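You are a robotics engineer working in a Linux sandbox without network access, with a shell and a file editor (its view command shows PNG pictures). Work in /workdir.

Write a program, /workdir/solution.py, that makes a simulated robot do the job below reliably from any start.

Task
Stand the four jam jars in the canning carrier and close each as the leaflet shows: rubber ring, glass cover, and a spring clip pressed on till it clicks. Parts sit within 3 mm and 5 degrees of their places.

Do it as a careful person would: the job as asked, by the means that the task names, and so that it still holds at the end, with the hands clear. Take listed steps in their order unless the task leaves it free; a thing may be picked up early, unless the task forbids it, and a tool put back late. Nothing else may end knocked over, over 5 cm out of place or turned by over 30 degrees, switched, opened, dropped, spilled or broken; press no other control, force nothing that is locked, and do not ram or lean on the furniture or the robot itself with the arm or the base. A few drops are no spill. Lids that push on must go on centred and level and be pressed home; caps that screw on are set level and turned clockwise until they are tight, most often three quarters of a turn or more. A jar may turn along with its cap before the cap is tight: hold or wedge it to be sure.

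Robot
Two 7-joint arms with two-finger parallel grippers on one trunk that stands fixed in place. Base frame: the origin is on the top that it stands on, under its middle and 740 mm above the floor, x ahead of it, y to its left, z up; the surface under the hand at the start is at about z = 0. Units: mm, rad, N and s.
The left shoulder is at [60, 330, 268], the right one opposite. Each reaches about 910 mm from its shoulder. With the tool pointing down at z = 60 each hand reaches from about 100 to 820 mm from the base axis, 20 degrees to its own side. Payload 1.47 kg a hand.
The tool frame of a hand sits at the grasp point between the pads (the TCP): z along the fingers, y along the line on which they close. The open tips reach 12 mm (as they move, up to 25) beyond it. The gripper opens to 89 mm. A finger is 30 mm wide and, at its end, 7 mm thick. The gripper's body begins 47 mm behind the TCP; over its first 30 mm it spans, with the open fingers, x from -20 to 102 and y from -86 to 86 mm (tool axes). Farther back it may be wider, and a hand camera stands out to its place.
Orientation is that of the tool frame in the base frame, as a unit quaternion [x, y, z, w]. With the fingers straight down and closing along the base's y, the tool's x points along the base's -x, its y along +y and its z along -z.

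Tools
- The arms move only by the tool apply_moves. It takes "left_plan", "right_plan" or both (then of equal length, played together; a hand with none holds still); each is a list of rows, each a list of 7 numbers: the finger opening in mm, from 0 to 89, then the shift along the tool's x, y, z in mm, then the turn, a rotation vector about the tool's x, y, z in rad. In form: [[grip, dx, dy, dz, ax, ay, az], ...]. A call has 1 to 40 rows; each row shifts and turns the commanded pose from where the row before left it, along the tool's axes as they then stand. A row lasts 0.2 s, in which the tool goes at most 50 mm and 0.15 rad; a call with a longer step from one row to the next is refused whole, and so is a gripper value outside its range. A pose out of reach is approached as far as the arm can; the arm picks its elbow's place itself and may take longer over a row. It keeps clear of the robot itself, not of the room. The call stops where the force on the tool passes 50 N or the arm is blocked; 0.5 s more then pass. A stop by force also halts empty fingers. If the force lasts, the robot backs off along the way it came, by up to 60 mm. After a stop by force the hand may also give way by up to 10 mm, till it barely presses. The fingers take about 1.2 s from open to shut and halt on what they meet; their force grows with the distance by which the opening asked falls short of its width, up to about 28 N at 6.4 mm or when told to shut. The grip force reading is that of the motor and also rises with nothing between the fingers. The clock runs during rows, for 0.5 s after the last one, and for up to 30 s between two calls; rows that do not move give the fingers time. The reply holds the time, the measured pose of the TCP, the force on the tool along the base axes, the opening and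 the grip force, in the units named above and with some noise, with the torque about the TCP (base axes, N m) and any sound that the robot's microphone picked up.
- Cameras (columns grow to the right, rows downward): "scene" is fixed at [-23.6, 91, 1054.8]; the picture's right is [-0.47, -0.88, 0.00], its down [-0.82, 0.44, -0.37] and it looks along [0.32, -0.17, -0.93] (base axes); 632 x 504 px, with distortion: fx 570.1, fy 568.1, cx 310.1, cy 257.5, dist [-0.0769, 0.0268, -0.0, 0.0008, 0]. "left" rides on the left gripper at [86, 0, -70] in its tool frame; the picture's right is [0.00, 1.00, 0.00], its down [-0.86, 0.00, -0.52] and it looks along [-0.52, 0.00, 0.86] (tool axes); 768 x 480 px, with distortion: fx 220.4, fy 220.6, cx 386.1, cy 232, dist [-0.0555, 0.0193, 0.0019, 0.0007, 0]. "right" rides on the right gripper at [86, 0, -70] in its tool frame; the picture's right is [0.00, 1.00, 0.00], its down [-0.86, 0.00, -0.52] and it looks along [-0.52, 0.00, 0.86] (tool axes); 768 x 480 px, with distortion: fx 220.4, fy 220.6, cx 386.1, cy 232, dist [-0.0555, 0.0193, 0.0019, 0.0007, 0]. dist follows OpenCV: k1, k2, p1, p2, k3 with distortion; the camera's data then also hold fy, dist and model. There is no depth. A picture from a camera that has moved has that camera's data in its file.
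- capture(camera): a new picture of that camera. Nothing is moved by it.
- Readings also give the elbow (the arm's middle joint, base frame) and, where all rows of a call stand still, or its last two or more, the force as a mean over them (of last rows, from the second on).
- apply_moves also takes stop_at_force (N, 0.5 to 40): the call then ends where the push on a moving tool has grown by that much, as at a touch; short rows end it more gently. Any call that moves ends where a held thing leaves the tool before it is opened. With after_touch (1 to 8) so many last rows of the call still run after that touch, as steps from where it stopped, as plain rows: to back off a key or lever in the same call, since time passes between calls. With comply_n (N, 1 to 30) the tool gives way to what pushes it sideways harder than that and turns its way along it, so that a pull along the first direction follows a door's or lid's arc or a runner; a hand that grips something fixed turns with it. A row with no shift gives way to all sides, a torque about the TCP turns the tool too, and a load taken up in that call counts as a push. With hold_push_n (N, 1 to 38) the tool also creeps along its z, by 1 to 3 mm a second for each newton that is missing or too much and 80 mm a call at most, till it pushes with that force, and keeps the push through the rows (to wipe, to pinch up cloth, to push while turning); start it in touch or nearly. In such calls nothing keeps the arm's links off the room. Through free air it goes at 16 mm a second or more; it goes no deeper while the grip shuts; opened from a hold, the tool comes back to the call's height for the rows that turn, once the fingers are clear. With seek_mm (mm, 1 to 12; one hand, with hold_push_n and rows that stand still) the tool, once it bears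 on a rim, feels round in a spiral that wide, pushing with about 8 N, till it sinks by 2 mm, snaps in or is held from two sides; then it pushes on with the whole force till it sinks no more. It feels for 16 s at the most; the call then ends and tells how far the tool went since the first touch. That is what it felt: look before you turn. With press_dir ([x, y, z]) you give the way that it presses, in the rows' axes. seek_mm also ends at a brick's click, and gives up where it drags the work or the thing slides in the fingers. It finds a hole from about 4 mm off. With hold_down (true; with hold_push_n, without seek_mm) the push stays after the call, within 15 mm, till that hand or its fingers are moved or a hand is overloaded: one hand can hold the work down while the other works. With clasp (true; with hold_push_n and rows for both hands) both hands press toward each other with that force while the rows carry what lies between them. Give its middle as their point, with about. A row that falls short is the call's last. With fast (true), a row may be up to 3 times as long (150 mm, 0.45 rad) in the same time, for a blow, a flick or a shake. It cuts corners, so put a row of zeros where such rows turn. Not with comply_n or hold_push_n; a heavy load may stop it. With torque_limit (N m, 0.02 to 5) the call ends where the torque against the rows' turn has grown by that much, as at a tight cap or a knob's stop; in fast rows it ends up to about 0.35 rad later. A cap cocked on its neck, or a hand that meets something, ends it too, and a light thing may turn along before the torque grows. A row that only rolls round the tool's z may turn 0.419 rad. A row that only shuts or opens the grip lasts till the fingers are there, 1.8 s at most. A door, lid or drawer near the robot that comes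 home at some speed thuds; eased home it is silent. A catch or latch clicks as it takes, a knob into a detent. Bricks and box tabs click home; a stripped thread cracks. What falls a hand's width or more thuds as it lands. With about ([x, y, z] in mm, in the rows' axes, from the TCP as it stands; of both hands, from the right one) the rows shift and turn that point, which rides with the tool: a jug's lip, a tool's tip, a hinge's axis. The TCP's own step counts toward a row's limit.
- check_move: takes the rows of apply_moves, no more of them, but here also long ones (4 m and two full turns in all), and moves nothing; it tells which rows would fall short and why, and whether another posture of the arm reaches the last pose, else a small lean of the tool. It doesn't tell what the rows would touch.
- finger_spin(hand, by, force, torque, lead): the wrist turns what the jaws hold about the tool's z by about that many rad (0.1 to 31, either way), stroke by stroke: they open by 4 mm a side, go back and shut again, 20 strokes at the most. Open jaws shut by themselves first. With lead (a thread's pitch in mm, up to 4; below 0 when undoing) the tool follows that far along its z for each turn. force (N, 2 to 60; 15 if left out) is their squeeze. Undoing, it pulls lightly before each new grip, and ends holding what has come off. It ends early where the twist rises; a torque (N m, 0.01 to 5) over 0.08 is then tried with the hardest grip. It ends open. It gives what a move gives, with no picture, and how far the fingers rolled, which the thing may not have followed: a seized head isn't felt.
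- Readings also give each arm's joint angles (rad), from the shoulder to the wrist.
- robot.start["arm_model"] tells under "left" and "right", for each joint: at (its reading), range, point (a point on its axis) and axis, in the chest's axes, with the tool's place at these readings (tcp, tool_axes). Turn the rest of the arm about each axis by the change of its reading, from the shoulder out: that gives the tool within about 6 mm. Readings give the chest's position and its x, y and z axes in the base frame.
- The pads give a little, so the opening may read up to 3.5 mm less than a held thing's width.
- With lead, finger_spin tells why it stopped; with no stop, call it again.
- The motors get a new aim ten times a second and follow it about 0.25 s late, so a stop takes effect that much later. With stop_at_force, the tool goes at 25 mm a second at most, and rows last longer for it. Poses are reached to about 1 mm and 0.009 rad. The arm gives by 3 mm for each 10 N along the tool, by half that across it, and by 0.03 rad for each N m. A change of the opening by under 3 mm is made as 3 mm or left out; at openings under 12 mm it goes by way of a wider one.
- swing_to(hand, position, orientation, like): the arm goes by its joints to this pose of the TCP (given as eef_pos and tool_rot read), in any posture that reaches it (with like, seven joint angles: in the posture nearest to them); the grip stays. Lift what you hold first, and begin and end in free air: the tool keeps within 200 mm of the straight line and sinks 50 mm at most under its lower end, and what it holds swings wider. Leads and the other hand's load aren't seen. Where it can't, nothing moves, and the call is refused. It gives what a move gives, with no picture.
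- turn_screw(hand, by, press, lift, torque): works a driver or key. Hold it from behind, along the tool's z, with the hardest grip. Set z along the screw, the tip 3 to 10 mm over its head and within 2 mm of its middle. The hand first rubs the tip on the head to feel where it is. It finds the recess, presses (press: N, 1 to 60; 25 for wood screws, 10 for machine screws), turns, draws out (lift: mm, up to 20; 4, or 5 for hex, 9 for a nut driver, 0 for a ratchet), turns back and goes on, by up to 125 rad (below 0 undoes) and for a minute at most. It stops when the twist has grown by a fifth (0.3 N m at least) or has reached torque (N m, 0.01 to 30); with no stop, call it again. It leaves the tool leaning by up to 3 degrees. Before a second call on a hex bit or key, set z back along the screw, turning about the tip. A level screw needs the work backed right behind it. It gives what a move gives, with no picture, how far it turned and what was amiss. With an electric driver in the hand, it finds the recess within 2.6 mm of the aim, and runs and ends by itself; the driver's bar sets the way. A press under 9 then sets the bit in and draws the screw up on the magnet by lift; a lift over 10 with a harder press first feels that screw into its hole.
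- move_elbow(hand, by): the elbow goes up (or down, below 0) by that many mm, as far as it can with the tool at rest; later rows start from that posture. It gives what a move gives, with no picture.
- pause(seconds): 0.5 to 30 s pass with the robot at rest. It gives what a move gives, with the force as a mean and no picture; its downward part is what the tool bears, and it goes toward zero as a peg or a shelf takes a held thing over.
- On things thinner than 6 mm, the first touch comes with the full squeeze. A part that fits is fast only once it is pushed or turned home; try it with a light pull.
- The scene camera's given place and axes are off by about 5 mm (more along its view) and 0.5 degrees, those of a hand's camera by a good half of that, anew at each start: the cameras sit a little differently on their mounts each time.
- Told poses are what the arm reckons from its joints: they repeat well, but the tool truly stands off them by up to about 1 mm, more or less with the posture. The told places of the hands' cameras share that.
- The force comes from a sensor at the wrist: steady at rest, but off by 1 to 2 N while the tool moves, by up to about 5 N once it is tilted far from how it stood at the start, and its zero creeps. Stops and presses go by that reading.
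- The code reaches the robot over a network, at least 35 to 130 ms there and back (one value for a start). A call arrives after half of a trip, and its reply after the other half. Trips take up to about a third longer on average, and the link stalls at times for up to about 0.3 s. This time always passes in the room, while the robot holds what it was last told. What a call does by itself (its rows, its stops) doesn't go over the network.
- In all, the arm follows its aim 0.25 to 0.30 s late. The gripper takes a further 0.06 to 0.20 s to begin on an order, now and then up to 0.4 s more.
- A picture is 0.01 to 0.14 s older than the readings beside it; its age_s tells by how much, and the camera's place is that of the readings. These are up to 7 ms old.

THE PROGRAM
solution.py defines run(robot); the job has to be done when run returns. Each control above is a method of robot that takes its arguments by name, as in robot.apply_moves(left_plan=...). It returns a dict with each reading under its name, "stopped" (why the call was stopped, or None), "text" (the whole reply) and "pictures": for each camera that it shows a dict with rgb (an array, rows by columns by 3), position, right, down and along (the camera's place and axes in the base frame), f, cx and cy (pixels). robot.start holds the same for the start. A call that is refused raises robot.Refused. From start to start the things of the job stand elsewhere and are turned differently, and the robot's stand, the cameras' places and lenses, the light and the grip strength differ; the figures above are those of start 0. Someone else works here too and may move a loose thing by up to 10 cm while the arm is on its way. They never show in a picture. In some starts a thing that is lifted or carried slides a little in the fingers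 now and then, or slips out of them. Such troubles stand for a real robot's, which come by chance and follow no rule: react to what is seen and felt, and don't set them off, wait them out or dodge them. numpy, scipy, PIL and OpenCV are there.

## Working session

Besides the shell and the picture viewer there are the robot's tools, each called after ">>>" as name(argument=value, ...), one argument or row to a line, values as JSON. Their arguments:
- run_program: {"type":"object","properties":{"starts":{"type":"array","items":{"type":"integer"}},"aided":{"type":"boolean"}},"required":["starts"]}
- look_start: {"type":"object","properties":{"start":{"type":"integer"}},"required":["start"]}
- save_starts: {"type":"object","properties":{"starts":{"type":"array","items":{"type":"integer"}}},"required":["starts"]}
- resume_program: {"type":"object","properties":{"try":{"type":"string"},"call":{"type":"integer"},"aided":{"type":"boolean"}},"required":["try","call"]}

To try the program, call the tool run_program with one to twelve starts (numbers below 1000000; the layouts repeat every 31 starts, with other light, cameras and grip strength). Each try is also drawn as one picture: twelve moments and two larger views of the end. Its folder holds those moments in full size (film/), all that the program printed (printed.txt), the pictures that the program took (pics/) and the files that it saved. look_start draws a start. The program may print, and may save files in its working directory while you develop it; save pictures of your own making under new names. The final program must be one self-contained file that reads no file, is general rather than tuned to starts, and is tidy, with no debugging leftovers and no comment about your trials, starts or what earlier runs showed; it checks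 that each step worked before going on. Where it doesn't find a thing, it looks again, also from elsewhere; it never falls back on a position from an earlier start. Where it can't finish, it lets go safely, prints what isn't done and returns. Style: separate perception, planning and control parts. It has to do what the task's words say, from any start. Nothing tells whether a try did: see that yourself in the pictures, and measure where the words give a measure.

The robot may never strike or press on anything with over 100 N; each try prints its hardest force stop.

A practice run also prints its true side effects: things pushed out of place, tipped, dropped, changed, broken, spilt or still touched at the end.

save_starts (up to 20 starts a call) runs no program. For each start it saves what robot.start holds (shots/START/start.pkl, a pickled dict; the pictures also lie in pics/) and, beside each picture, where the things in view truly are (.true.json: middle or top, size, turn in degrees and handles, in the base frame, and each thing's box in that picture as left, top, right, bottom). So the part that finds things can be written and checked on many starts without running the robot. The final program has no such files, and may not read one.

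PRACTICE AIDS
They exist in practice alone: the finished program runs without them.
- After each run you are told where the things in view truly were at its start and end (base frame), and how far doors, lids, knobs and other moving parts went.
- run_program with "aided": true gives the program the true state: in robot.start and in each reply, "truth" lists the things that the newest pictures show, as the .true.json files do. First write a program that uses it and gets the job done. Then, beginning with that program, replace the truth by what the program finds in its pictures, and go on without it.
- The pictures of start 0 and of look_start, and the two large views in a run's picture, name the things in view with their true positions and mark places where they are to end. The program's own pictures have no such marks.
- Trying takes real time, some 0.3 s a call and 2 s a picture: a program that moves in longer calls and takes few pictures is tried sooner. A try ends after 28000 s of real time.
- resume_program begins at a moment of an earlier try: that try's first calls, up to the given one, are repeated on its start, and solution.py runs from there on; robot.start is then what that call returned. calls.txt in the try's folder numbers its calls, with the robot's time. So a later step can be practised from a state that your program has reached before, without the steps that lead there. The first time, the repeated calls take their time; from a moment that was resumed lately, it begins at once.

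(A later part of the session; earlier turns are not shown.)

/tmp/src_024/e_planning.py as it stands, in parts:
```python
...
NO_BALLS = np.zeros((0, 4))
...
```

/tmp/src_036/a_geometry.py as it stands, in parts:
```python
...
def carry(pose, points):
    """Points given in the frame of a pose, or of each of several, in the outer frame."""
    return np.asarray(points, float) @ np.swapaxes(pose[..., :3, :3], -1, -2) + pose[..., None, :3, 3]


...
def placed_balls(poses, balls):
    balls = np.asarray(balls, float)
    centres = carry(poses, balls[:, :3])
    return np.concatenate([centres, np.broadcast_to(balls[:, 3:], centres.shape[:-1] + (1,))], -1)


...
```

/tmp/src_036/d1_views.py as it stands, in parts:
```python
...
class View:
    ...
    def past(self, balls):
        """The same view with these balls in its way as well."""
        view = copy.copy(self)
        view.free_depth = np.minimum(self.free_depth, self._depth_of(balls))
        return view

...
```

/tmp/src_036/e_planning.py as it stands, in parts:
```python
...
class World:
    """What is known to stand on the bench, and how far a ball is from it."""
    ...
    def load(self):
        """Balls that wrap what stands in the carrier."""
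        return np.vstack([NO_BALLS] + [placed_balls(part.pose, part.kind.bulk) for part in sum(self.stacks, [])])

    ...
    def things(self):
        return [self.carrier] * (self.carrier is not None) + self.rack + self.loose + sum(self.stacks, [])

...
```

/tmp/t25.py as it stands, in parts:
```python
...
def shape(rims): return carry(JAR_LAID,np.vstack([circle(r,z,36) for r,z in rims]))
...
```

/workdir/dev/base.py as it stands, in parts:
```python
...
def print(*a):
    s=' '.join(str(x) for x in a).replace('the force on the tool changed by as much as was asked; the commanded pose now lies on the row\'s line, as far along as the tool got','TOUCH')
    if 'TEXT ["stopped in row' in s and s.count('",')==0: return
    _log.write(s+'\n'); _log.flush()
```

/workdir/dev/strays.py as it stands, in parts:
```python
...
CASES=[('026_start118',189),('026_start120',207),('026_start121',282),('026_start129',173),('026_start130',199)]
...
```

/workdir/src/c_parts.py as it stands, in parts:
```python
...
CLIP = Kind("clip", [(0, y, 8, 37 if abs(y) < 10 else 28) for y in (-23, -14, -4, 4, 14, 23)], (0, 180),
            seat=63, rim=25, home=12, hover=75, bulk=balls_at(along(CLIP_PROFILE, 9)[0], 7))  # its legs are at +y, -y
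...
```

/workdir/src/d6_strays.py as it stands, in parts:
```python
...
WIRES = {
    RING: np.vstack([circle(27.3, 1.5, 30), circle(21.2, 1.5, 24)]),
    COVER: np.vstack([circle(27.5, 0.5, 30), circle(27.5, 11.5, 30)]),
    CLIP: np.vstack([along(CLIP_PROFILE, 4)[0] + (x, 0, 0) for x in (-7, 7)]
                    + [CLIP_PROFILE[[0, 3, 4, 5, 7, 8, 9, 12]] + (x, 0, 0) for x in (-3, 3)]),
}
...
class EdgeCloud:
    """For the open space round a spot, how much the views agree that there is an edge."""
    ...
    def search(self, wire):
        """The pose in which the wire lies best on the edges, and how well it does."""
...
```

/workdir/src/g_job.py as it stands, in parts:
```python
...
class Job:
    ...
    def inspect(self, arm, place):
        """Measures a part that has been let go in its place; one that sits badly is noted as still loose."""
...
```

```bash
cd /workdir; diff -ru /tmp/src_036 src
```

```text
diff -ru /tmp/src_036/c_parts.py src/c_parts.py
--- /tmp/src_036/c_parts.py	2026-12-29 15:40:34.366338885 +0000
+++ src/c_parts.py	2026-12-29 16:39:14.524372256 +0000
@@ -66,7 +66,8 @@
 CLIP_UPTURNED = shift(z=37) @ pitch(180)  # and in that of a clip that rests on its hump
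 
 CARRIER = Kind("carrier", [(0, 0, 98, 5)] + [(x, y, POCKET_RADIUS + 1.5, POCKET_RIM) for x, y in POCKETS]
-               + [(x, y, 7, 65) for x in (-99, 99) for y in range(-20, 21, 8)], (0, 180))
+               + [(x, y, 7, 65) for x in (-99, 99) for y in range(-20, 21, 8)], (0, 180),
+               bulk=np.vstack([balls_at(circle(72, 5, 24), 27), [(0, 0, 5, 50), (99, 0, 45, 30), (-99, 0, 45, 30)]]))
 RACK = Kind("rack", [(x, y, 4, RACK_TOP) for x in (-11, 11) for y in range(-42, 43, 7)]
             + [(x, y, 16, 5) for x in (-30, 0, 30) for y in (-30, 0, 30)], (0,))  # as much as lies under one ring
 JAR = Kind("jar", [(0, 0, 27, 68), (0, 0, 20.5, 75)], ANY_TURN, seat=5, rim=20, home=5, hover=105,
diff -ru /tmp/src_036/d4_room.py src/d4_room.py
--- /tmp/src_036/d4_room.py	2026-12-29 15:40:34.366420992 +0000
+++ src/d4_room.py	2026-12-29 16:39:14.523768119 +0000
@@ -4,6 +4,7 @@
 
 class Fence:
     """Until the room has been seen, the arms keep to about the width that they take up at rest."""
+    balls = NO_BALLS
 
     def __init__(self, resting_balls):
         y, radius = resting_balls[:, 1], resting_balls[:, 3]
@@ -19,6 +20,8 @@
 
     def __init__(self, foot):
         self.foot = foot  # the middle of the leaflet's lower edge, with x toward the wall
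+        sheet = [(0, y, z) for y in range(6 - self.HALF_WIDTH, self.HALF_WIDTH, 12) for z in range(6, 300, 12)]
+        self.balls = placed_balls(foot @ pitch(np.degrees(self.LEAN)), balls_at(sheet, 8))
 
     def gaps(self, balls):
         x, y, z = np.moveaxis(carry(inv(self.foot), balls[..., :3]), -1, 0)
diff -ru /tmp/src_036/d6_strays.py src/d6_strays.py
--- /tmp/src_036/d6_strays.py	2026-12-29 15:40:34.366539216 +0000
+++ src/d6_strays.py	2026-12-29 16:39:14.525250509 +0000
@@ -22,7 +22,9 @@
                                          cv2.getStructuringElement(cv2.MORPH_ELLIPSE, (7, 7)))
         slope = np.hypot(*np.gradient(without_holes))
         edges = blur(slope / (slope + 0.03), 1)
+        grey = cv2.dilate(blur((view.log - view.camera.bench_colour) @ np.float32([-1, 0, 1]), 0.7), np.ones((9, 9)))
         image = 2 * (edges - blur(edges, 6))
+        image = np.minimum(image, image * np.clip(grey / 0.25, 0, 1))
     return np.where(view.covered_by(known), np.minimum(image, 0), image)
 
 
@@ -67,10 +69,12 @@
         return poses[scores.max(1).argmax()], scores.max()
 
 
-def find_stray(views, kind, world):
-    """A part that lies in or by the carrier and is not among the known ones, or None."""
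-    known = np.vstack([NO_BALLS] + [placed_balls(part.pose, part.kind.bulk) for part in world.things()
-                                    if part.kind.name == kind.name])
-    cloud = EdgeCloud(views, [edge_image(view, kind, known) for view in views], world.carrier.middle, world.gaps)
+def find_stray(views, kind, world, spot):
+    """A part that is not among the known ones and lies in or by the carrier, or round another spot; or None."""
+    in_the_open = not np.allclose(spot, world.carrier.middle)
+    known = [thing for thing in world.things() if thing.kind.name == kind.name
+             or in_the_open and (thing.kind is CARRIER or thing.stack is not None)]
+    known = np.vstack([world.room.balls] + [placed_balls(thing.pose, thing.kind.bulk) for thing in known])
+    cloud = EdgeCloud(views, [edge_image(view, kind, known) for view in views], spot, world.gaps)
     pose, score = cloud.search(WIRES[kind])
-    return Thing(kind, pose) if score > 0.165 else None
+    return Thing(kind, pose) if score > (0.09 if in_the_open else 0.165) else None
diff -ru /tmp/src_036/g_job.py src/g_job.py
--- /tmp/src_036/g_job.py	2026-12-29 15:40:34.366514390 +0000
+++ src/g_job.py	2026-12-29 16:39:14.526613841 +0000
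@@ -22,6 +22,7 @@
         self.planner = Planner(robot.start, self.world)
         self.arms = {hand: Arm(robot, hand, self.planner) for hand in HANDS}
         self.misses = []  # spots at which a part was looked for in vain
+        self.losses = []  # spots at which the hand was when a part went missing
         self.corrections = 0
 
     def arm(self, hand):
@@ -87,7 +88,7 @@
             if self.find_loose_parts(views, FARTHEST_FALL):
                 return
             kind = self.world.step()
-            fallen = self.world.unseen(kind) and self.find_fallen(kind)
+            fallen = self.world.unseen(kind) and self.find_fallen(kind, self.world.carrier.middle)
             if not (fallen and self.rescue(fallen)):
                 break
             views = self.survey(OVERVIEW)
@@ -289,13 +290,12 @@
             elif kind is RING or self.is_new(place):  # a ring, by its colour, is never a false find
                 self.note_misplaced(place, pose, views)
 
-    def find_fallen(self, kind):
-        """A part of this kind that has fallen into the carrier or against it, or None."""
-        carrier = self.world.carrier
-        arm = self.arm(self.planner.hand_for(carrier.middle))
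+    def find_fallen(self, kind, spot):
+        """A part of this kind that has fallen among the things round a spot, or None."""
+        arm, frame = self.arm(self.planner.hand_for(spot)), shift(*spot) @ spin(heading(self.world.carrier.pose))
         views = [view.past(self.world.load()) for side in range(0, 360, 90) if kind in WIRES
-                 for view in arm.look_around((carrier.pose @ spin(side) @ shift(55))[:2, 3], 175, (70, -70))]
-        return find_stray(views, kind, self.world) if views else None
+                 for view in arm.look_around((frame @ spin(side) @ shift(55))[:2, 3], 175, (70, -70))]
+        return find_stray(views, kind, self.world, spot) if views else None
 
     def rescue(self, part):
         """Tries to get a part that no usual grip can take on to the open bench; tells whether there was a way."""
@@ -318,6 +318,13 @@
         arm.rise(max(0, 150 - arm.aim[2, 3]))
         return True
 
+    def search_losses(self, kind):
+        """A part that has not turned up again may lean on something near where it was lost."""
+        for spot in self.losses:
+            fallen = self.world.unseen(kind) and self.find_fallen(kind, spot)
+            if fallen:
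+                self.rescue(fallen)
+
     def dislodge(self, kind):
         """Rescues the parts for which there is no move; one that is out of reach altogether may be no part at all."""
         for part in [part for part in self.world.loose if part.kind.name == kind.name]:
@@ -327,15 +334,16 @@
 
     def recover(self, move):
         """Looks at everything anew; at the carrier too if the hand had got as far as that."""
-        at_carrier = apart(self.arms[self.planner.working].pose, self.world.carrier.pose) < 150
+        hand = self.arms[self.planner.working].pose
         put_back = self.free_hand(move)
         views = self.survey(OVERVIEW)
-        if at_carrier:
+        if apart(hand, self.world.carrier.pose) < 150:
             kind = self.world.step()
             self.check_carrier(self.arm(move.hand), views)
             if not put_back or kind.name != move.pick.target.kind.name:
                 self.search_places(self.arm(move.hand), kind)
         self.take_stock(views)
+        self.losses = self.losses + [hand[:2, 3]] if any(map(self.world.unseen, STEPS)) else []
 
     # ---- the steps
 
@@ -343,6 +351,7 @@
         move = None if any(self.world.stacks) else self.planner.early_move()
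         for attempt in range(4):
             if attempt > 1:
+                self.search_losses(kind)
                 self.dislodge(kind)
             if attempt:
                 self.planner.shunned.clear()
```

```bash
cd /workdir; cat src/g_job.py
```

```text
# ======================================================================================
# The job
# ======================================================================================

# Where the left hand goes to look over the bench (x, y, z, turn); the right hand mirrors it.
OVERVIEW = [(380, 90, 330, 175), (380, 290, 330, -150), (380, 290, 330, -90),
            (340, 300, 330, -35), (410, 190, 330, 15), (360, 60, 330, 30)]
CLOSER_LOOKS = [(220, 120, 220, -20), (330, 30, 220, -60), (520, 60, 220, 140), (600, 200, 220, -170),
                (520, 330, 220, -120), (430, 560, 220, -100), (260, 620, 220, -50), (260, 620, 220, 20)]
MOST_MOVES, MOST_TROUBLES, MOST_LOOKS, MOST_RESCUES = 40, 10, 5, 4  # for each kind of part
FARTHEST_FALL = 200
# How far a part may seem to sit from its place, in mm and degrees. A cover that is felt to be home is centred by the
# jar's neck, more exactly than glass can be measured.
GOOD_FIT, FAIR_FIT = {JAR: (2.2, 3.5), RING: (1.7, 3.5), COVER: (4.0, 5.0)}, (3.0, 5.0)


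class Job:
    def __init__(self, robot):
        self.world = World()
        self.planner = Planner(robot.start, self.world)
        self.arms = {hand: Arm(robot, hand, self.planner) for hand in HANDS}
        self.misses = []  # spots at which a part was looked for in vain
        self.losses = []  # spots at which the hand was when a part went missing
        self.corrections = 0

    def arm(self, hand):
        """Gets the other arm out of the way, so that this one can work."""
        if self.planner.working != hand:
            self.park(other(hand))
            self.planner.working = hand
        return self.arms[hand]

    def park(self, hand):
        arm = self.arms[hand]
        try:
            arm.travel(*self.planner.parking[hand])
        except Trouble:
            arm.rise(80)
            arm.travel(*self.planner.parking[hand])
        self.planner.rest(hand, arm.posture)

    def hands_in_turn(self):
        return sorted(HANDS, key=lambda hand: hand != self.planner.working)

    # ---- getting to know the bench

    def survey(self, stations):
        views = []
        for hand in self.hands_in_turn():
            arm, side = self.arm(hand), 1 if hand == "left" else -1
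            arm.fingers(88)
            for x, y, z, turn in stations:
                poses = [shift(x + more, side * y, z) @ spin(side * turn) @ DOWNWARD for more in (0, 50, -50)]
                views.append(arm.look_from(np.array(poses)))
        return [view.past(self.world.load()) for view in views if view]

    def calibrate_cameras(self, carrier):
        """Calibrates both cameras on the carrier, which stands near the given pose; tells whether that worked."""
        self.world.carrier = Thing(CARRIER, carrier)
        for hand in self.hands_in_turn():
            for height, turns in ((160, (100, 0, -100)), (130, (-50, 50, 150))):
                pose = calibrate(self.arm(hand).look_around(carrier[:2, 3], height, turns), carrier)
                if pose is not None:
                    carrier = self.world.carrier.pose = pose
                    break
            else:
                return False
        return True

    def get_bearings(self):
        for stations in (OVERVIEW, OVERVIEW + CLOSER_LOOKS, OVERVIEW):
            views = self.survey(stations)
            learn_bench_colour(views)
            self.world.room = find_backdrop(views) or self.world.room
            carrier = spot_carrier(views)
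            if carrier is not None and self.calibrate_cameras(carrier):
                self.world.room = find_backdrop(views) or self.world.room
                if not self.find_loose_parts(views):
                    self.find_loose_parts(views + self.survey(CLOSER_LOOKS))
                return
        raise Trouble("the carrier was not found")

    def take_stock(self, views):
        """Finds all loose parts anew; a missing one is looked for in the carrier, then from other places."""
        for _ in range(MOST_RESCUES):
            if self.find_loose_parts(views, FARTHEST_FALL):
                return
            kind = self.world.step()
            fallen = self.world.unseen(kind) and self.find_fallen(kind, self.world.carrier.middle)
            if not (fallen and self.rescue(fallen)):
                break
            views = self.survey(OVERVIEW)
        self.find_loose_parts(views + self.survey(CLOSER_LOOKS))

    def is_new(self, part):
        """Whether a part that seems to be there has not been gone for in vain before; a single miss may be chance."""
        return sum(np.linalg.norm(part.middle - spot) < 20 for spot in self.misses) < 2

    def find_loose_parts(self, views, farthest=np.inf):
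        """Looks for parts up to a distance from where things have been seen; tells whether all are accounted for."""
        world, chart = self.world, Chart(views, *BENCH)
        world.loose = [part for part in world.loose if part.stack is not None]
        for kind in STEPS:
            world.on_bench += [thing.middle for thing in world.things()]
            if world.unseen(kind):
                self.gather(chart, kind, farthest)
            if kind is RING and not world.rack:
                world.rack = [Thing(RACK, part.pose @ shift(z=-RACK_TOP)) for part in world.loose
                              if part.kind is RING and part.pose[2, 3] > RACK_TOP / 2]
        world.on_bench += [thing.middle for thing in world.things()]
        return not any(map(world.unseen, STEPS))

    def gather(self, chart, kind, farthest):
        """Notes the loose parts of one kind; where the chart leaves a doubt, a hand goes and looks."""
        world, looked_at = self.world, []

        def is_plausible(part):
            taken = looked_at + [known.middle for known in world.loose if known.kind.name == kind.name]
            return (self.is_new(part) and self.planner.is_free(part) and world.remoteness(part.middle) < farthest
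                    and all(np.linalg.norm(part.middle - spot) > 40 for spot in taken))

        for part, sure in find_parts(chart, kind.name, is_plausible, lambda part: world.remoteness(part.middle)):
            spot = part.middle
            if sure or (self.examine(self.arm(self.planner.hand_for(spot)), part) and is_plausible(part)):
                world.loose.append(part)
            else:
                looked_at.append(spot)
            if not world.unseen(kind) or len(looked_at) == MOST_LOOKS:
                return

    def examine(self, arm, part, views=()):
        """Looks at a part from several sides, and notes how it lies; tells whether it is there at all."""
        views = [*views, *arm.look_around(part.middle, part.pose[2, 3] + part.kind.top + 120, (70, 0, -70))]
        found = identify(views, part) if views else None
        if found:
            (part.kind, part.pose), part.examined = found, True
        else:
            self.misses += [part.middle] * (2 if views else 1)
        return bool(found)

    # ---- taking a part

    def sight(self, arm, part, expected, again=False):
        """Measures a part that the hand is going for; one that lies otherwise than expected calls for a new plan."""
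        view = arm.look()
        pose = (refine if again and part.examined else measure)([view], part.kind, expected)
        if pose is None or (apart(pose, expected) > 4.5 and not part.examined):
            arm.rise(np.clip(140 - arm.aim[2, 3], 0, 80))
            if not part.examined and self.examine(arm, part, [view]):
                raise Replan(f"a {part.kind.name} is not quite where it was seen")
            self.misses += [part.middle] * part.examined
            raise Trouble(f"a {part.kind.name} is not where it was seen")
        if part.kind is COVER and is_upturned(view, pose):
            part.kind, part.pose = UPTURNED_COVER, pose
            raise Replan("a cover lies upside down")
        return pose

    def pick(self, arm, visit, grip):
        part, pose = visit.target, visit.pose
        arm.fingers(grip.opening)
        arm.travel(visit.hover, visit.posture)
        if part.stack is None:  # a part in the carrier has just been measured from several sides
            pose = self.sight(arm, part, pose)
            arm.descend(shift(z=part.kind.top - grip.floor + 6) @ pose @ grip.hold)
            pose = self.sight(arm, part, pose, again=True)
        over_ring = 2 * (part.kind is COVER and part.stack is not None)
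        arm.descend(shift(z=over_ring) @ pose @ grip.hold)
        view = arm.look()
        part.pose = refine([view], part.kind, pose, reach=2, turn=3)
        # The pads centre the part and square it up between them; along them it stays where it is.
        x, _, z, _ = (inv(view.tool) @ part.pose @ grip.hold)[:, 3]
        if not arm.grasp(part.kind, grip, grip.hold @ shift(-x, 0, -z)):
            self.misses.append(part.middle)
            raise Trouble(f"the fingers missed a {part.kind.name}")
        self.world.loose.remove(part)
        arm.rise(part.kind.hover)
        self.check_hold(arm)

    def check_hold(self, arm):
        """Notes how the part sits in the hand, and gives the view past it."""
        view = arm.look()
        pose = measure_in_hand(view, arm.kind, view.tool @ inv(arm.hold))
        if pose is not None:
            arm.hold = inv(pose) @ view.tool
        return view.past(placed_balls(view.tool @ inv(arm.hold), arm.kind.bulk))

    # ---- putting it down

    def sight_seat(self, views, place):
        """Measures the carrier and what the part is to go on, and gives the part's place as seen from here."""
        past_load = [view.past(self.world.load()) for view in views]
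        for thing, seeing in zip([self.world.carrier, *place.stack[-1:]], (past_load, views)):
            pose = measure(seeing, thing.kind, thing.pose, 5, 3)
            if pose is None:
                if thing in place.stack:
                    place.stack.pop()
                raise Trouble(f"the {thing.kind.name} is not where it was seen")
            thing.pose = pose
        return self.world.seat(place.stack, place.kind).pose

    def put_in_place(self, arm, visit, grip):
        place, kind, views = visit.target, arm.kind, []
        turn = inv(place.pose) @ visit.pose
        for height in (kind.rim + 13, kind.rim + 8):
            views.append(self.check_hold(arm))
            seat = self.sight_seat(views, place)
            arm.descend(shift(z=height) @ seat @ turn @ arm.hold)
        if not arm.feel_home(seat @ turn @ arm.hold):
            raise Trouble(f"a {kind.name} did not go home in its place")
        arm.release(grip.opening, kind.hover)
        if kind is CLIP:
            place.stack.append(Thing(kind, seat, stack=place.stack))
        else:
            self.inspect(arm, replace(place, pose=seat))

    def sits_well(self, views, pose, place):
        """Whether a part is as it should be in its place. A ring is judged by the neck that shows in it."""
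        kind, (distance, angle) = place.kind, misfit(pose, place.pose)
        if kind is RING:
            distance = max(off_neck(views, pose), distance - 0.5 if len(views) == 1 else 0)
        limits = GOOD_FIT[kind] if self.corrections < 4 else np.maximum(GOOD_FIT[kind], FAIR_FIT)
        return np.less((distance, angle), limits).all()

    def inspect(self, arm, place):
        """Measures a part that has been let go in its place; one that sits badly is noted as still loose."""
        kind, views = place.kind, [arm.look()]
        for turns in ((), (70, -70)):
            views += arm.look_around(place.middle, 190, turns)
            pose = measure(views, kind, place.pose, reach=8, turn=15)
            if pose is not None and self.sits_well(views, pose, place):
                place.stack.append(Thing(kind, pose, stack=place.stack))
                return
        if pose is None:
            raise Trouble(f"a {kind.name} is not in its place")
        self.note_misplaced(place, pose, views)

    def note_misplaced(self, place, pose, views):
        self.world.loose.append(replace(place, pose=measure_perched(views, pose) if place.kind is RING else pose))
        self.corrections += 1

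    def put_on_bench(self, arm, visit, grip):
        kind = visit.target.kind
        self.check_hold(arm)
        goal = visit.pose @ grip.let_go @ arm.hold
        arm.descend(shift(z=7) @ goal)
        arm.set_down(goal, grip.beyond)
        arm.release(grip.opening, kind.hover)
        self.world.loose.append(replace(visit.target, pose=refine([arm.look()], kind, visit.pose), cost=0))

    # ---- getting out of trouble

    def free_hand(self, move):
        """Gets the working hand clear; tells whether it held a part and could put that down on the bench."""
        arm = self.arms[self.planner.working]
        if arm.kind:
            try:
                visit = self.planner.way_back(move)
                arm.rise(np.clip(max(move.pick.hover[2, 3], move.place.hover[2, 3]) - arm.aim[2, 3], 0, arm.kind.hover))
                arm.travel(visit.hover, visit.posture)
                self.put_on_bench(arm, visit, replace(move.grip, let_go=np.eye(4)))
                return True
            except Trouble:
                arm.put_down_here()
        arm.release(max(arm.opening, move.grip.opening), np.clip(150 - arm.aim[2, 3], 0, 110))
        return False

    def check_carrier(self, arm, overview):
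        """Measures the carrier anew, also if it has been moved."""
        for guess in (self.world.carrier.pose, spot_carrier(overview)):
            if guess is not None:
                guess = shift(*guess[:3, 3]) @ spin(heading(self.world.carrier.pose))
                views = arm.look_around(guess[:2, 3], 190, (70, -70))
                pose = locate_carrier([view.past(self.world.load()) for view in views], guess)
                if pose is not None:
                    self.world.move_carrier(pose)
                    return

    def search_places(self, arm, kind):
        """Looks whether a part has got to one of the open places; unless it surely sits well, it is put there anew."""
        self.world.loose = [part for part in self.world.loose if part.stack is None]
        for place in self.world.open_places(kind):
            views = arm.look_around(place.middle, 190, (-70, 0, 70))
            pose = find_in_place(views, place)
            if pose is None:
                continue
            if kind is RING and self.sits_well(views, pose, place):
                place.stack.append(Thing(kind, pose, stack=place.stack))
            elif kind is RING or self.is_new(place):  # a ring, by its colour, is never a false find
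                self.note_misplaced(place, pose, views)

    def find_fallen(self, kind, spot):
        """A part of this kind that has fallen among the things round a spot, or None."""
        arm, frame = self.arm(self.planner.hand_for(spot)), shift(*spot) @ spin(heading(self.world.carrier.pose))
        views = [view.past(self.world.load()) for side in range(0, 360, 90) if kind in WIRES
                 for view in arm.look_around((frame @ spin(side) @ shift(55))[:2, 3], 175, (70, -70))]
        return find_stray(views, kind, self.world, spot) if views else None

    def rescue(self, part):
        """Tries to get a part that no usual grip can take on to the open bench; tells whether there was a way."""
        kind, pose, move = part.kind, part.pose, self.planner.rescue(part)
        if move is None:
            return False
        arm, grip, opening = self.arm(move.hand), move.grip, move.grip.opening
        with contextlib.suppress(Trouble):
            arm.fingers(opening)
            arm.travel(move.pick.hover, move.pick.posture)
            for tool in (move.pick.hover @ shift(z=-35), pose @ grip.hold @ shift(z=-35), pose @ grip.hold):
                arm.descend(tool)
            if arm.grasp(kind, grip, grip.hold) and not arm.glide(move.pick.hover, 5, touch=10):
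                arm.travel(move.place.hover, move.place.posture)
                arm.put_down_here()
                opening = max(opening, 50)
        self.planner.shun(move.hand, move.pick.hover)
        arm.release(opening, 0)
        arm.glide(arm.aim @ shift(z=-35))
        arm.rise(max(0, 150 - arm.aim[2, 3]))
        return True

    def search_losses(self, kind):
        """A part that has not turned up again may lean on something near where it was lost."""
        for spot in self.losses:
            fallen = self.world.unseen(kind) and self.find_fallen(kind, spot)
            if fallen:
                self.rescue(fallen)

    def dislodge(self, kind):
        """Rescues the parts for which there is no move; one that is out of reach altogether may be no part at all."""
        for part in [part for part in self.world.loose if part.kind.name == kind.name]:
            self.world.loose.remove(part)
            if not (kind in PINCHES and self.rescue(Thing(kind, part.pose @ AS_IT_STANDS.get(part.kind, np.eye(4))))):
                self.misses += [part.middle] * 2

    def recover(self, move):
        """Looks at everything anew; at the carrier too if the hand had got as far as that."""
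        hand = self.arms[self.planner.working].pose
        put_back = self.free_hand(move)
        views = self.survey(OVERVIEW)
        if apart(hand, self.world.carrier.pose) < 150:
            kind = self.world.step()
            self.check_carrier(self.arm(move.hand), views)
            if not put_back or kind.name != move.pick.target.kind.name:
                self.search_places(self.arm(move.hand), kind)
        self.take_stock(views)
        self.losses = self.losses + [hand[:2, 3]] if any(map(self.world.unseen, STEPS)) else []

    # ---- the steps

    def next_move(self, kind):
        move = None if any(self.world.stacks) else self.planner.early_move()
        for attempt in range(4):
            if attempt > 1:
                self.search_losses(kind)
                self.dislodge(kind)
            if attempt:
                self.planner.shunned.clear()
                self.take_stock(self.survey(OVERVIEW))
            move = move or self.planner.next_move(*self.world.work_for(kind))
            if move:
                return move
        raise Trouble(f"no {kind.name} was found that can be brought to its place")

    def carry_out(self, move):
        arm = self.arm(move.hand)
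        if not self.planner.can_carry(move):
            raise Replan("there is no free way for the part")
        self.pick(arm, move.pick, move.grip)
        arm.travel(move.place.hover, move.place.posture)
        put = self.put_on_bench if move.place.target.stack is None else self.put_in_place
        put(arm, move.place, move.grip)
        self.planner.shunned.clear()

    def fill(self, kind):
        """Puts a part of this kind in each of the four places; an earlier part that has come off is put back first."""
        troubles, self.misses, self.corrections = 0, [], 0
        for _ in range(MOST_MOVES):
            move = self.next_move(self.world.step())
            try:
                self.carry_out(move)
            except Replan:
                self.free_hand(move)
            except Trouble:
                troubles += 1
                self.recover(move)
                if troubles == MOST_TROUBLES:
                    raise
            if not self.world.missing(kind):
                return
        raise Trouble(f"the {kind.name}s took too many moves")

    def true_up(self):
        """Pressing on the clips may have jolted a ring round; its jar is then turned half of that back, by its clip."""
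        world = self.world
        views = self.arm(self.planner.working).look_around(world.carrier.middle, 175, (100, 30, -30, -100))
        for stack in world.stacks:
            _, ring, _, clip = stack
            place = world.seat(stack, RING).pose
            askew = wrap(heading(measure_tab(views, ring.pose)) - heading(place))
            move = abs(askew) > FAIR_FIT[1] - 2 and cheapest(self.planner.moves([clip], [clip]))
            if move:
                arm = self.arm(move.hand)
                arm.fingers(move.grip.opening)
                arm.travel(move.pick.hover, move.pick.posture)
                arm.descend(shift(z=0.5) @ move.pick.pose @ move.grip.hold)
                arm.fingers(move.grip.width - 5)
                arm.glide(arm.aim @ spin(np.clip(askew / 2, -3.5, 3.5)))
                arm.release(move.grip.opening, CLIP.hover)

    def work(self):
        self.get_bearings()
        for kind in STEPS:
            if kind is RING:
                self.planner.choose_tab_turn()
            self.fill(kind)
        self.true_up()

    def withdraw(self):
        try:
            self.park(self.planner.working)
        except Trouble:
            self.arms[self.planner.working].rise(60)


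def run(robot):
    job = Job(robot)
    try:
        job.work()
    except Trouble as trouble:
        missing = ", ".join(f"{job.world.missing(kind)} of the {kind.name}s"
                            for kind in STEPS if job.world.missing(kind))
        print(f"Not done, because {trouble}. Not in place: {missing or 'nothing'}.")
    job.withdraw()
```

```bash
cd /workdir; cat src/d6_strays.py; cat dev/strays.py; cat dev/t_stray.py; cat /tmp/t44.py
```

```text
# ---- finding a part that has fallen among other things and may lie any way round

WIRES = {
    RING: np.vstack([circle(27.3, 1.5, 30), circle(21.2, 1.5, 24)]),
    COVER: np.vstack([circle(27.5, 0.5, 30), circle(27.5, 11.5, 30)]),
    CLIP: np.vstack([along(CLIP_PROFILE, 4)[0] + (x, 0, 0) for x in (-7, 7)]
                    + [CLIP_PROFILE[[0, 3, 4, 5, 7, 8, 9, 12]] + (x, 0, 0) for x in (-3, 3)]),
}
HUES = {RING: (1.25, -0.62, -0.62), COVER: (-6, 12, -6)}  # scaled so that the part exceeds the bench by 1 or more


def edge_image(view, kind, known):
    """How much each pixel speaks for an edge of the part on its ray, or against it; known parts count for nothing."""
    if kind in HUES:
        likeness = np.clip(2 * blur((view.log - view.camera.bench_colour) @ np.float32(HUES[kind]), 0.7) - 0.5, 0, 1)
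        likeness = blur(cv2.morphologyEx(likeness, cv2.MORPH_CLOSE, np.ones((3, 3))), 1.2)
        image = np.interp(likeness, (0, 0.5, 1), (-0.6, 1, 0.3)).astype(np.float32)
    else:
        without_holes = cv2.morphologyEx(blur(view.brightness, 0.7), cv2.MORPH_CLOSE,
                                         cv2.getStructuringElement(cv2.MORPH_ELLIPSE, (7, 7)))
        slope = np.hypot(*np.gradient(without_holes))
        edges = blur(slope / (slope + 0.03), 1)
        grey = cv2.dilate(blur((view.log - view.camera.bench_colour) @ np.float32([-1, 0, 1]), 0.7), np.ones((9, 9)))
        image = 2 * (edges - blur(edges, 6))
        image = np.minimum(image, image * np.clip(grey / 0.25, 0, 1))
    return np.where(view.covered_by(known), np.minimum(image, 0), image)


class EdgeCloud:
    """For the open space round a spot, how much the views agree that there is an edge."""
    STEP = 2.0

    def __init__(self, views, images, spot, gaps):
        self.low = np.r_[spot - 140, -10]
        self.grid = self.low + self.STEP * np.stack(np.indices((141, 141, 76), np.float32), -1)
        total, count = np.zeros((2, *self.grid.shape[:3]), np.float32)
        for view, image in zip(views, images):
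            seen = view.sees(self.grid)
            total += seen * lookup(image, view.project(self.grid))
            count += seen
        room = np.array([gaps(balls_at(layer.reshape(-1, 3), 0)[:, None]) for layer in self.grid])
        room = np.minimum(room.reshape(count.shape), self.grid[..., 2] + 1)
        self.evidence = np.minimum(total / (count + 1), np.interp(room, (-6, -1, 1), (-1, 0, 1))).astype(np.float32)

    def search(self, wire):
        """The pose in which the wire lies best on the edges, and how well it does."""
        dice = np.random.default_rng(0)

        def judge(poses, evidence):
            cells = np.moveaxis((carry(poses, wire) - self.low) / self.STEP, -1, 0)
            return ndimage.map_coordinates(evidence, cells, order=1, cval=-0.3).mean(-1)

        coarse = ndimage.gaussian_filter(ndimage.maximum_filter(self.evidence, 3), 0.8)
        anchors = self.grid.reshape(-1, 3)[dice.choice(np.argsort(self.evidence, None)[-6000:], 150000)]
        poses = np.tile(np.eye(4), (len(anchors), 1, 1))
        poses[:, :3, :3] = Rotation.from_quat(dice.normal(size=(len(anchors), 4))).as_matrix()
        poses[:, :3, 3] = anchors - (poses[:, :3, :3] @ dice.choice(wire, len(anchors))[..., None])[..., 0]
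        for keep, stride, evidence in ((1500, 3, coarse), (300, 1.5, coarse),
                                       (100, 1, self.evidence), (10, 0.4, self.evidence)):
            poses = poses[np.argsort(judge(poses, evidence))[-keep:]]
            for _ in range(8):
                steps = stride * dice.normal(size=(keep * 12, 6)) * [1, 1, 1, 2, 2, 2]
                steps[::12] = 0
                tries = poses[:, None] @ nudges(steps).reshape(keep, 12, 4, 4)
                scores = judge(tries, evidence)
                poses = tries[np.arange(keep), scores.argmax(1)]
        return poses[scores.max(1).argmax()], scores.max()


def find_stray(views, kind, world, spot):
    """A part that is not among the known ones and lies in or by the carrier, or round another spot; or None."""
    in_the_open = not np.allclose(spot, world.carrier.middle)
    known = [thing for thing in world.things() if thing.kind.name == kind.name
             or in_the_open and (thing.kind is CARRIER or thing.stack is not None)]
    known = np.vstack([world.room.balls] + [placed_balls(thing.pose, thing.kind.bulk) for thing in known])
    cloud = EdgeCloud(views, [edge_image(view, kind, known) for view in views], spot, world.gaps)
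    pose, score = cloud.search(WIRES[kind])
    return Thing(kind, pose) if score > (0.09 if in_the_open else 0.165) else None
"strays: load the rescue views of a run"
exec(open('/workdir/dev/env.py').read())
def load(run,n):
    X=Run(run); S=pickle.load(open(f'/workdir/runs/{run}/stray{n}.pkl','rb')); w=X.w; w.room=None
    w.carrier=Thing(CARRIER,S['carrier']); K={k.name:k for k in STEPS}
    for st,s in zip(w.stacks,S['stacks']): st+=[Thing(K[k],p,stack=st) for k,p in s]
    w.loose=[Thing(globals()[k],p) for k,p,st in S['loose'] if not st]
    R=X.R[n-S['nv']:n]; learn_bench_colour(X.views('survey')[:12]); V=[X.view(r) for r in R]
    T=list({(t['name'],tuple(t['centre'])):t for r in R for t in r['truth']}.values())
    w.rack=[Thing(RACK,from_truth(t).pose@shift(z=-15)) for t in {(t['name'],tuple(t['centre'])):t for r in X.R[:12] for t in r['truth']}.values() if 'sealing' in t['name']]
    w.on_bench+=[t.middle for t in w.things()]+[t.middle for t in X.truth()]
    key={'ring':'seal'}.get(S['kind'],S['kind'])
    lost=[t for t in T if key in t['name'] and np.linalg.norm(t['centre'][:2]-w.carrier.middle)<150 and not(t['tilt']<3 and t['centre'][2]>70)]
    return X,w,K[S['kind']],V,lost
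CASES=[('026_start118',189),('026_start120',207),('026_start121',282),('026_start129',173),('026_start130',199)]
if sys.argv[0].endswith('strays.py'):
    ims=[]
    for run,n in CASES[int(sys.argv[1]):int(sys.argv[2])]:
        X,w,kind,V,lost=load(run,n); print(run,[(t['centre'],t['yaw'],t['tilt']) for t in lost])
        for v in V[::2]:
            c=v.project(np.array([t['centre'] for t in lost],float)).mean(0).round() if lost else v.project(w.carrier.pose[None,:3,3])[0].round()
            im=zoom(cv2.getRectSubPix(v.bgr,(161,141),tuple(map(float,c))),2); ims.append((255*(im/255.)**0.7).astype(np.uint8))
    grid(ims,4,'a.png')
"t_stray.py run kind a-b : search offline in the views a..b"
exec(open('/workdir/dev/env.py').read())
def _centre(kind,pose): return carry(pose,[{JAR:(0,0,37.5),RING:(0,0,1.5),COVER:(0,0,6),CLIP:(0,0,18.5)}[kind]])[0]
def world_of(T):
    w=World(); C=[t for t in T if 'carrier' in t['name']][0]; w.carrier=from_truth(C)
    for st,p in zip(w.stacks,POCKETS):
        c=(w.carrier.pose@shift(*p))[:2,3]
        for k,n,z in ((JAR,'jam',43),(RING,'sealing',75),(COVER,'cover',82),(CLIP,'clip',82)):
            S=[t for t in T if n in t['name'] and abs(t['centre'][2]-z)<2 and np.linalg.norm(t['centre'][:2]-c)<8 and t['tilt']<4]
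            if not S: break
            if k is JAR: c=np.array(S[0]['centre'][:2])
            if k is RING: w.tab_turn=90 if (inv(w.carrier.pose)@[*S[0]['centre'][:2],0,1])[1]<(inv(w.carrier.pose)@[*c,0,1])[1] else 270
            st.append(Thing(k,shift(*c,k.seat)@spin(heading(w.carrier.pose)+w.tab_turn),stack=st))
    return w
def search(run,kind,lo,hi,show=True):
    X=Run(run); R=[r for r in X.R if lo<=r['n']<=hi]; T=list({(t['name'],tuple(t['centre'])):t for r in R for t in r['truth']}.values()); w=world_of(T)
    V=[X.view(r).past(w.load()) for r in R]; t0=time.time()
    learn_bench_colour(X.views('survey')[:12]); t0=time.time()
    known=np.vstack([NO_BALLS]+[placed_balls(p.pose,p.kind.bulk) for p in w.things()+[from_truth(t) for t in T if t['tilt']<3 and t['centre'][2]<18] if p and p.kind is kind])
    wire=WIRES[kind]; cloud=EdgeCloud(V,[edge_image(v,kind,known) for v in V],w.carrier.middle,w.gaps); t1=time.time(); pose,s=cloud.search(wire)
    t=min([t for t in T if {'ring':'sealing'}.get(kind.name,kind.name) in t['name']],key=lambda t:np.linalg.norm(t['centre']-_centre(kind,pose)))
    print(run,kind.name,len(V),'score %.2f'%s,'err',_centre(kind,pose)-t['centre'],'lean %.0f'%lean(pose),t['tilt'],t['centre'],'time %.0f %.0f'%(t1-t0,time.time()-t1),flush=True)
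    ims=[]
    for v in V:
        P=v.project(carry(pose,wire)); c=P.mean(0).round(); im=zoom(cv2.getRectSubPix(v.bgr,(111,111),tuple(map(float,c))),2)
        for p in (P-c+55.5)*2-0.5: cv2.circle(im,(int(p[0]*16),int(p[1]*16)),12,(0,255,255),-1,cv2.LINE_AA,4)
        ims.append(im)
    return ims,pose,w,X
if sys.argv[0].endswith('t_stray.py'):
    ims=[]
    for i in range(1,len(sys.argv),3): ims+=search(sys.argv[i],globals()[sys.argv[i+1].upper()],*map(int,sys.argv[i+2].split('-')))[0][:6]
    grid(ims,6,'a.png')
exec(open('/tmp/t42.py').read().split("V=[r.V")[0])
w.rack=[Thing(RACK,shift(x,y)@spin(0)) for x,y in ((283,-371),(284,-445),(374,-355),(375,-438))]
w.on_bench+=[(500,-500),(500,400),(100,-500)]
for i in range(4):
    for k in STEPS[:3+(i<3)]: w.stacks[i].append(w.seat(w.stacks[i],k))
B=Backdrop
sheet=placed_balls(w.room.foot@pitch(np.degrees(B.LEAN)),balls_at([(0,y,z) for y in np.arange(-204,205,12) for z in np.arange(6,300,12)],8))
known=np.vstack([sheet,w.load()])
def img(v):
    im=edge_image(v,CLIP,known)
    grey=blur((v.log-v.camera.bench_colour)@np.float32([-1,0,1]),0.7)
    gate=np.clip(cv2.dilate(grey,np.ones((9,9)))/0.25,0,1)
    return np.minimum(im,im*gate),gate
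ims=[]
for n in (845,852,1196,1199):
    v=r.V(n); a,g=img(v); ims+=[v.bgr,cv2.cvtColor(np.uint8(np.clip(128+200*a,0,255)),cv2.COLOR_GRAY2BGR)]
grid(ims,2,'a.png')
for spot,ns in (((492,-313),(845,849,852,1196,1199,1364,1367)),((492,-313),(1196,1199,1094,1097,1193))):
    V=[r.V(n) for n in ns]; t=time.time()
    cloud=EdgeCloud(V,[img(v)[0] for v in V],np.array(spot),w.gaps)
    pose,score=cloud.search(WIRES[CLIP]); print(spot,say(pose),score,time.time()-t,flush=True)
    if ns[0]==845:
        m=p.rescue(Thing(CLIP,pose)); print(m and (m.hand,m.grip.width,m.cost,180-lean(m.pick.hover)),time.time()-t)
        ims=[]
        for v in V[:4]:
            im=v.bgr.copy(); px=v.project(carry(pose,WIRES[CLIP])); c=px.mean(0); im=zoom(cv2.getRectSubPix(im,(100,100),tuple(map(float,c))),4)
            for q in px: cv2.circle(im,tuple(int(a) for a in (q-c+50)*4),1,(0,0,255),-1)
            ims.append(im)
        grid(ims,4,'b.png')
```

```bash
cd /workdir; cat > /tmp/t45.py <<'EOF'
import sys
sys.argv=['x']
exec(open('/workdir/dev/strays.py').read())
class NoRoom:
    balls=NO_BALLS
    def gaps(self,b): return np.full(b.shape[:-1],1e3) if b.ndim<2 else np.full(b.shape[:-2],1e3)
import inspect
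print(inspect.getsource(World.gaps) if 0 else '')
old_src=open('/tmp/src_036/d6_strays.py').read()
ns=dict(globals()); exec(old_src,ns)
for run,n in CASES:
    X,w,kind,V,lost=load(run,n)
    if kind is not CLIP: print(run,kind.name,'skip'); continue
    w.room=NoRoom()
    V=[v.past(w.load()) for v in V]
    known=np.vstack([NO_BALLS]+[placed_balls(p.pose,p.kind.bulk) for p in w.things() if p.kind.name==kind.name])
    for name,ei in (('old',ns['edge_image']),('new',edge_image)):
        cloud=EdgeCloud(V,[ei(v,kind,known) for v in V],w.carrier.middle,w.gaps)
        pose,s=cloud.search(WIRES[kind]); c=carry(pose,[(0,0,18.5)])[0]
        print(run,name,'score %.3f'%s,[np.round(c-t['centre'],1) for t in lost],flush=True)
EOF
grep -n "def gaps" -A12 src/e_planning.py | head -40; timeout 560 python3 /tmp/t45.py
```

```text
89:    def gaps(self, balls, without=()):
90-        """For each set of balls, its least distance from the things and the room."""
91-        gaps = np.full(balls.shape[:2], np.inf) if self.room is None else self.room.gaps(balls) - 5
92-        low = balls[..., 2] - balls[..., 3] < 150
93-        posts, near = self.posts(without), balls[low]
94-        if len(posts) and len(near):
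95-            beside = np.hypot(near[:, :1] - posts[:, 0], near[:, 1:2] - posts[:, 1]) - posts[:, 2]
96-            above = near[:, 2:3] - posts[:, 3]
97-            distance = np.where((beside > 0) & (above > 0), np.hypot(beside, above), np.maximum(beside, above))
98-            gaps[low] = np.minimum(gaps[low], distance.min(1) - near[:, 3])
99-        return gaps.min(1)
100-
101-
--
186:    def gaps(self, hand, postures, opening, load=NO_BALLS, without=(), on_bench=False):
187-        """For each posture, the least distance of arm, hand and load from anything else."""
188-        chain, balls = self.chains[hand], np.vstack([hand_balls(opening), load])
189-        tool, points, axes = chain.forward(postures)
190-        own, links = placed_balls(tool, balls), chain.link_balls(points, axes)
191-        body = np.concatenate([own, links], 1)
192-        over_bench = own[..., 2] - own[..., 3] + np.where(on_bench & (balls[:, 3] < 10), TRANSIT_MARGIN, 0)
193-        return np.min([self.world.gaps(body, without), over_bench.min(1), self.leeway(hand, postures, opening),
194-                       ball_gaps(body, np.vstack([POLE, self.resting[other(hand)]])) - 5,
195-                       ball_gaps(own, chain.column_balls()), ball_gaps(own, links[:, :4])], 0)
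196-
197-    def shun(self, hand, pose):
198-        """Rules out a pose that has not worked out, and those near it."""
Traceback (most recent call last):
  File "/tmp/t45.py", line 12, in <module>
    X,w,kind,V,lost=load(run,n)
                    ~~~~^^^^^^^
  File "<string>", line 4, in load
  File "<string>", line 11, in __init__
  File "/workdir/dev/data.py", line 6, in recs
    assert len(fs)>=len(R),(len(fs),len(R))
           ^^^^^^^^^^^^^^^
AssertionError: (0, 522)
```

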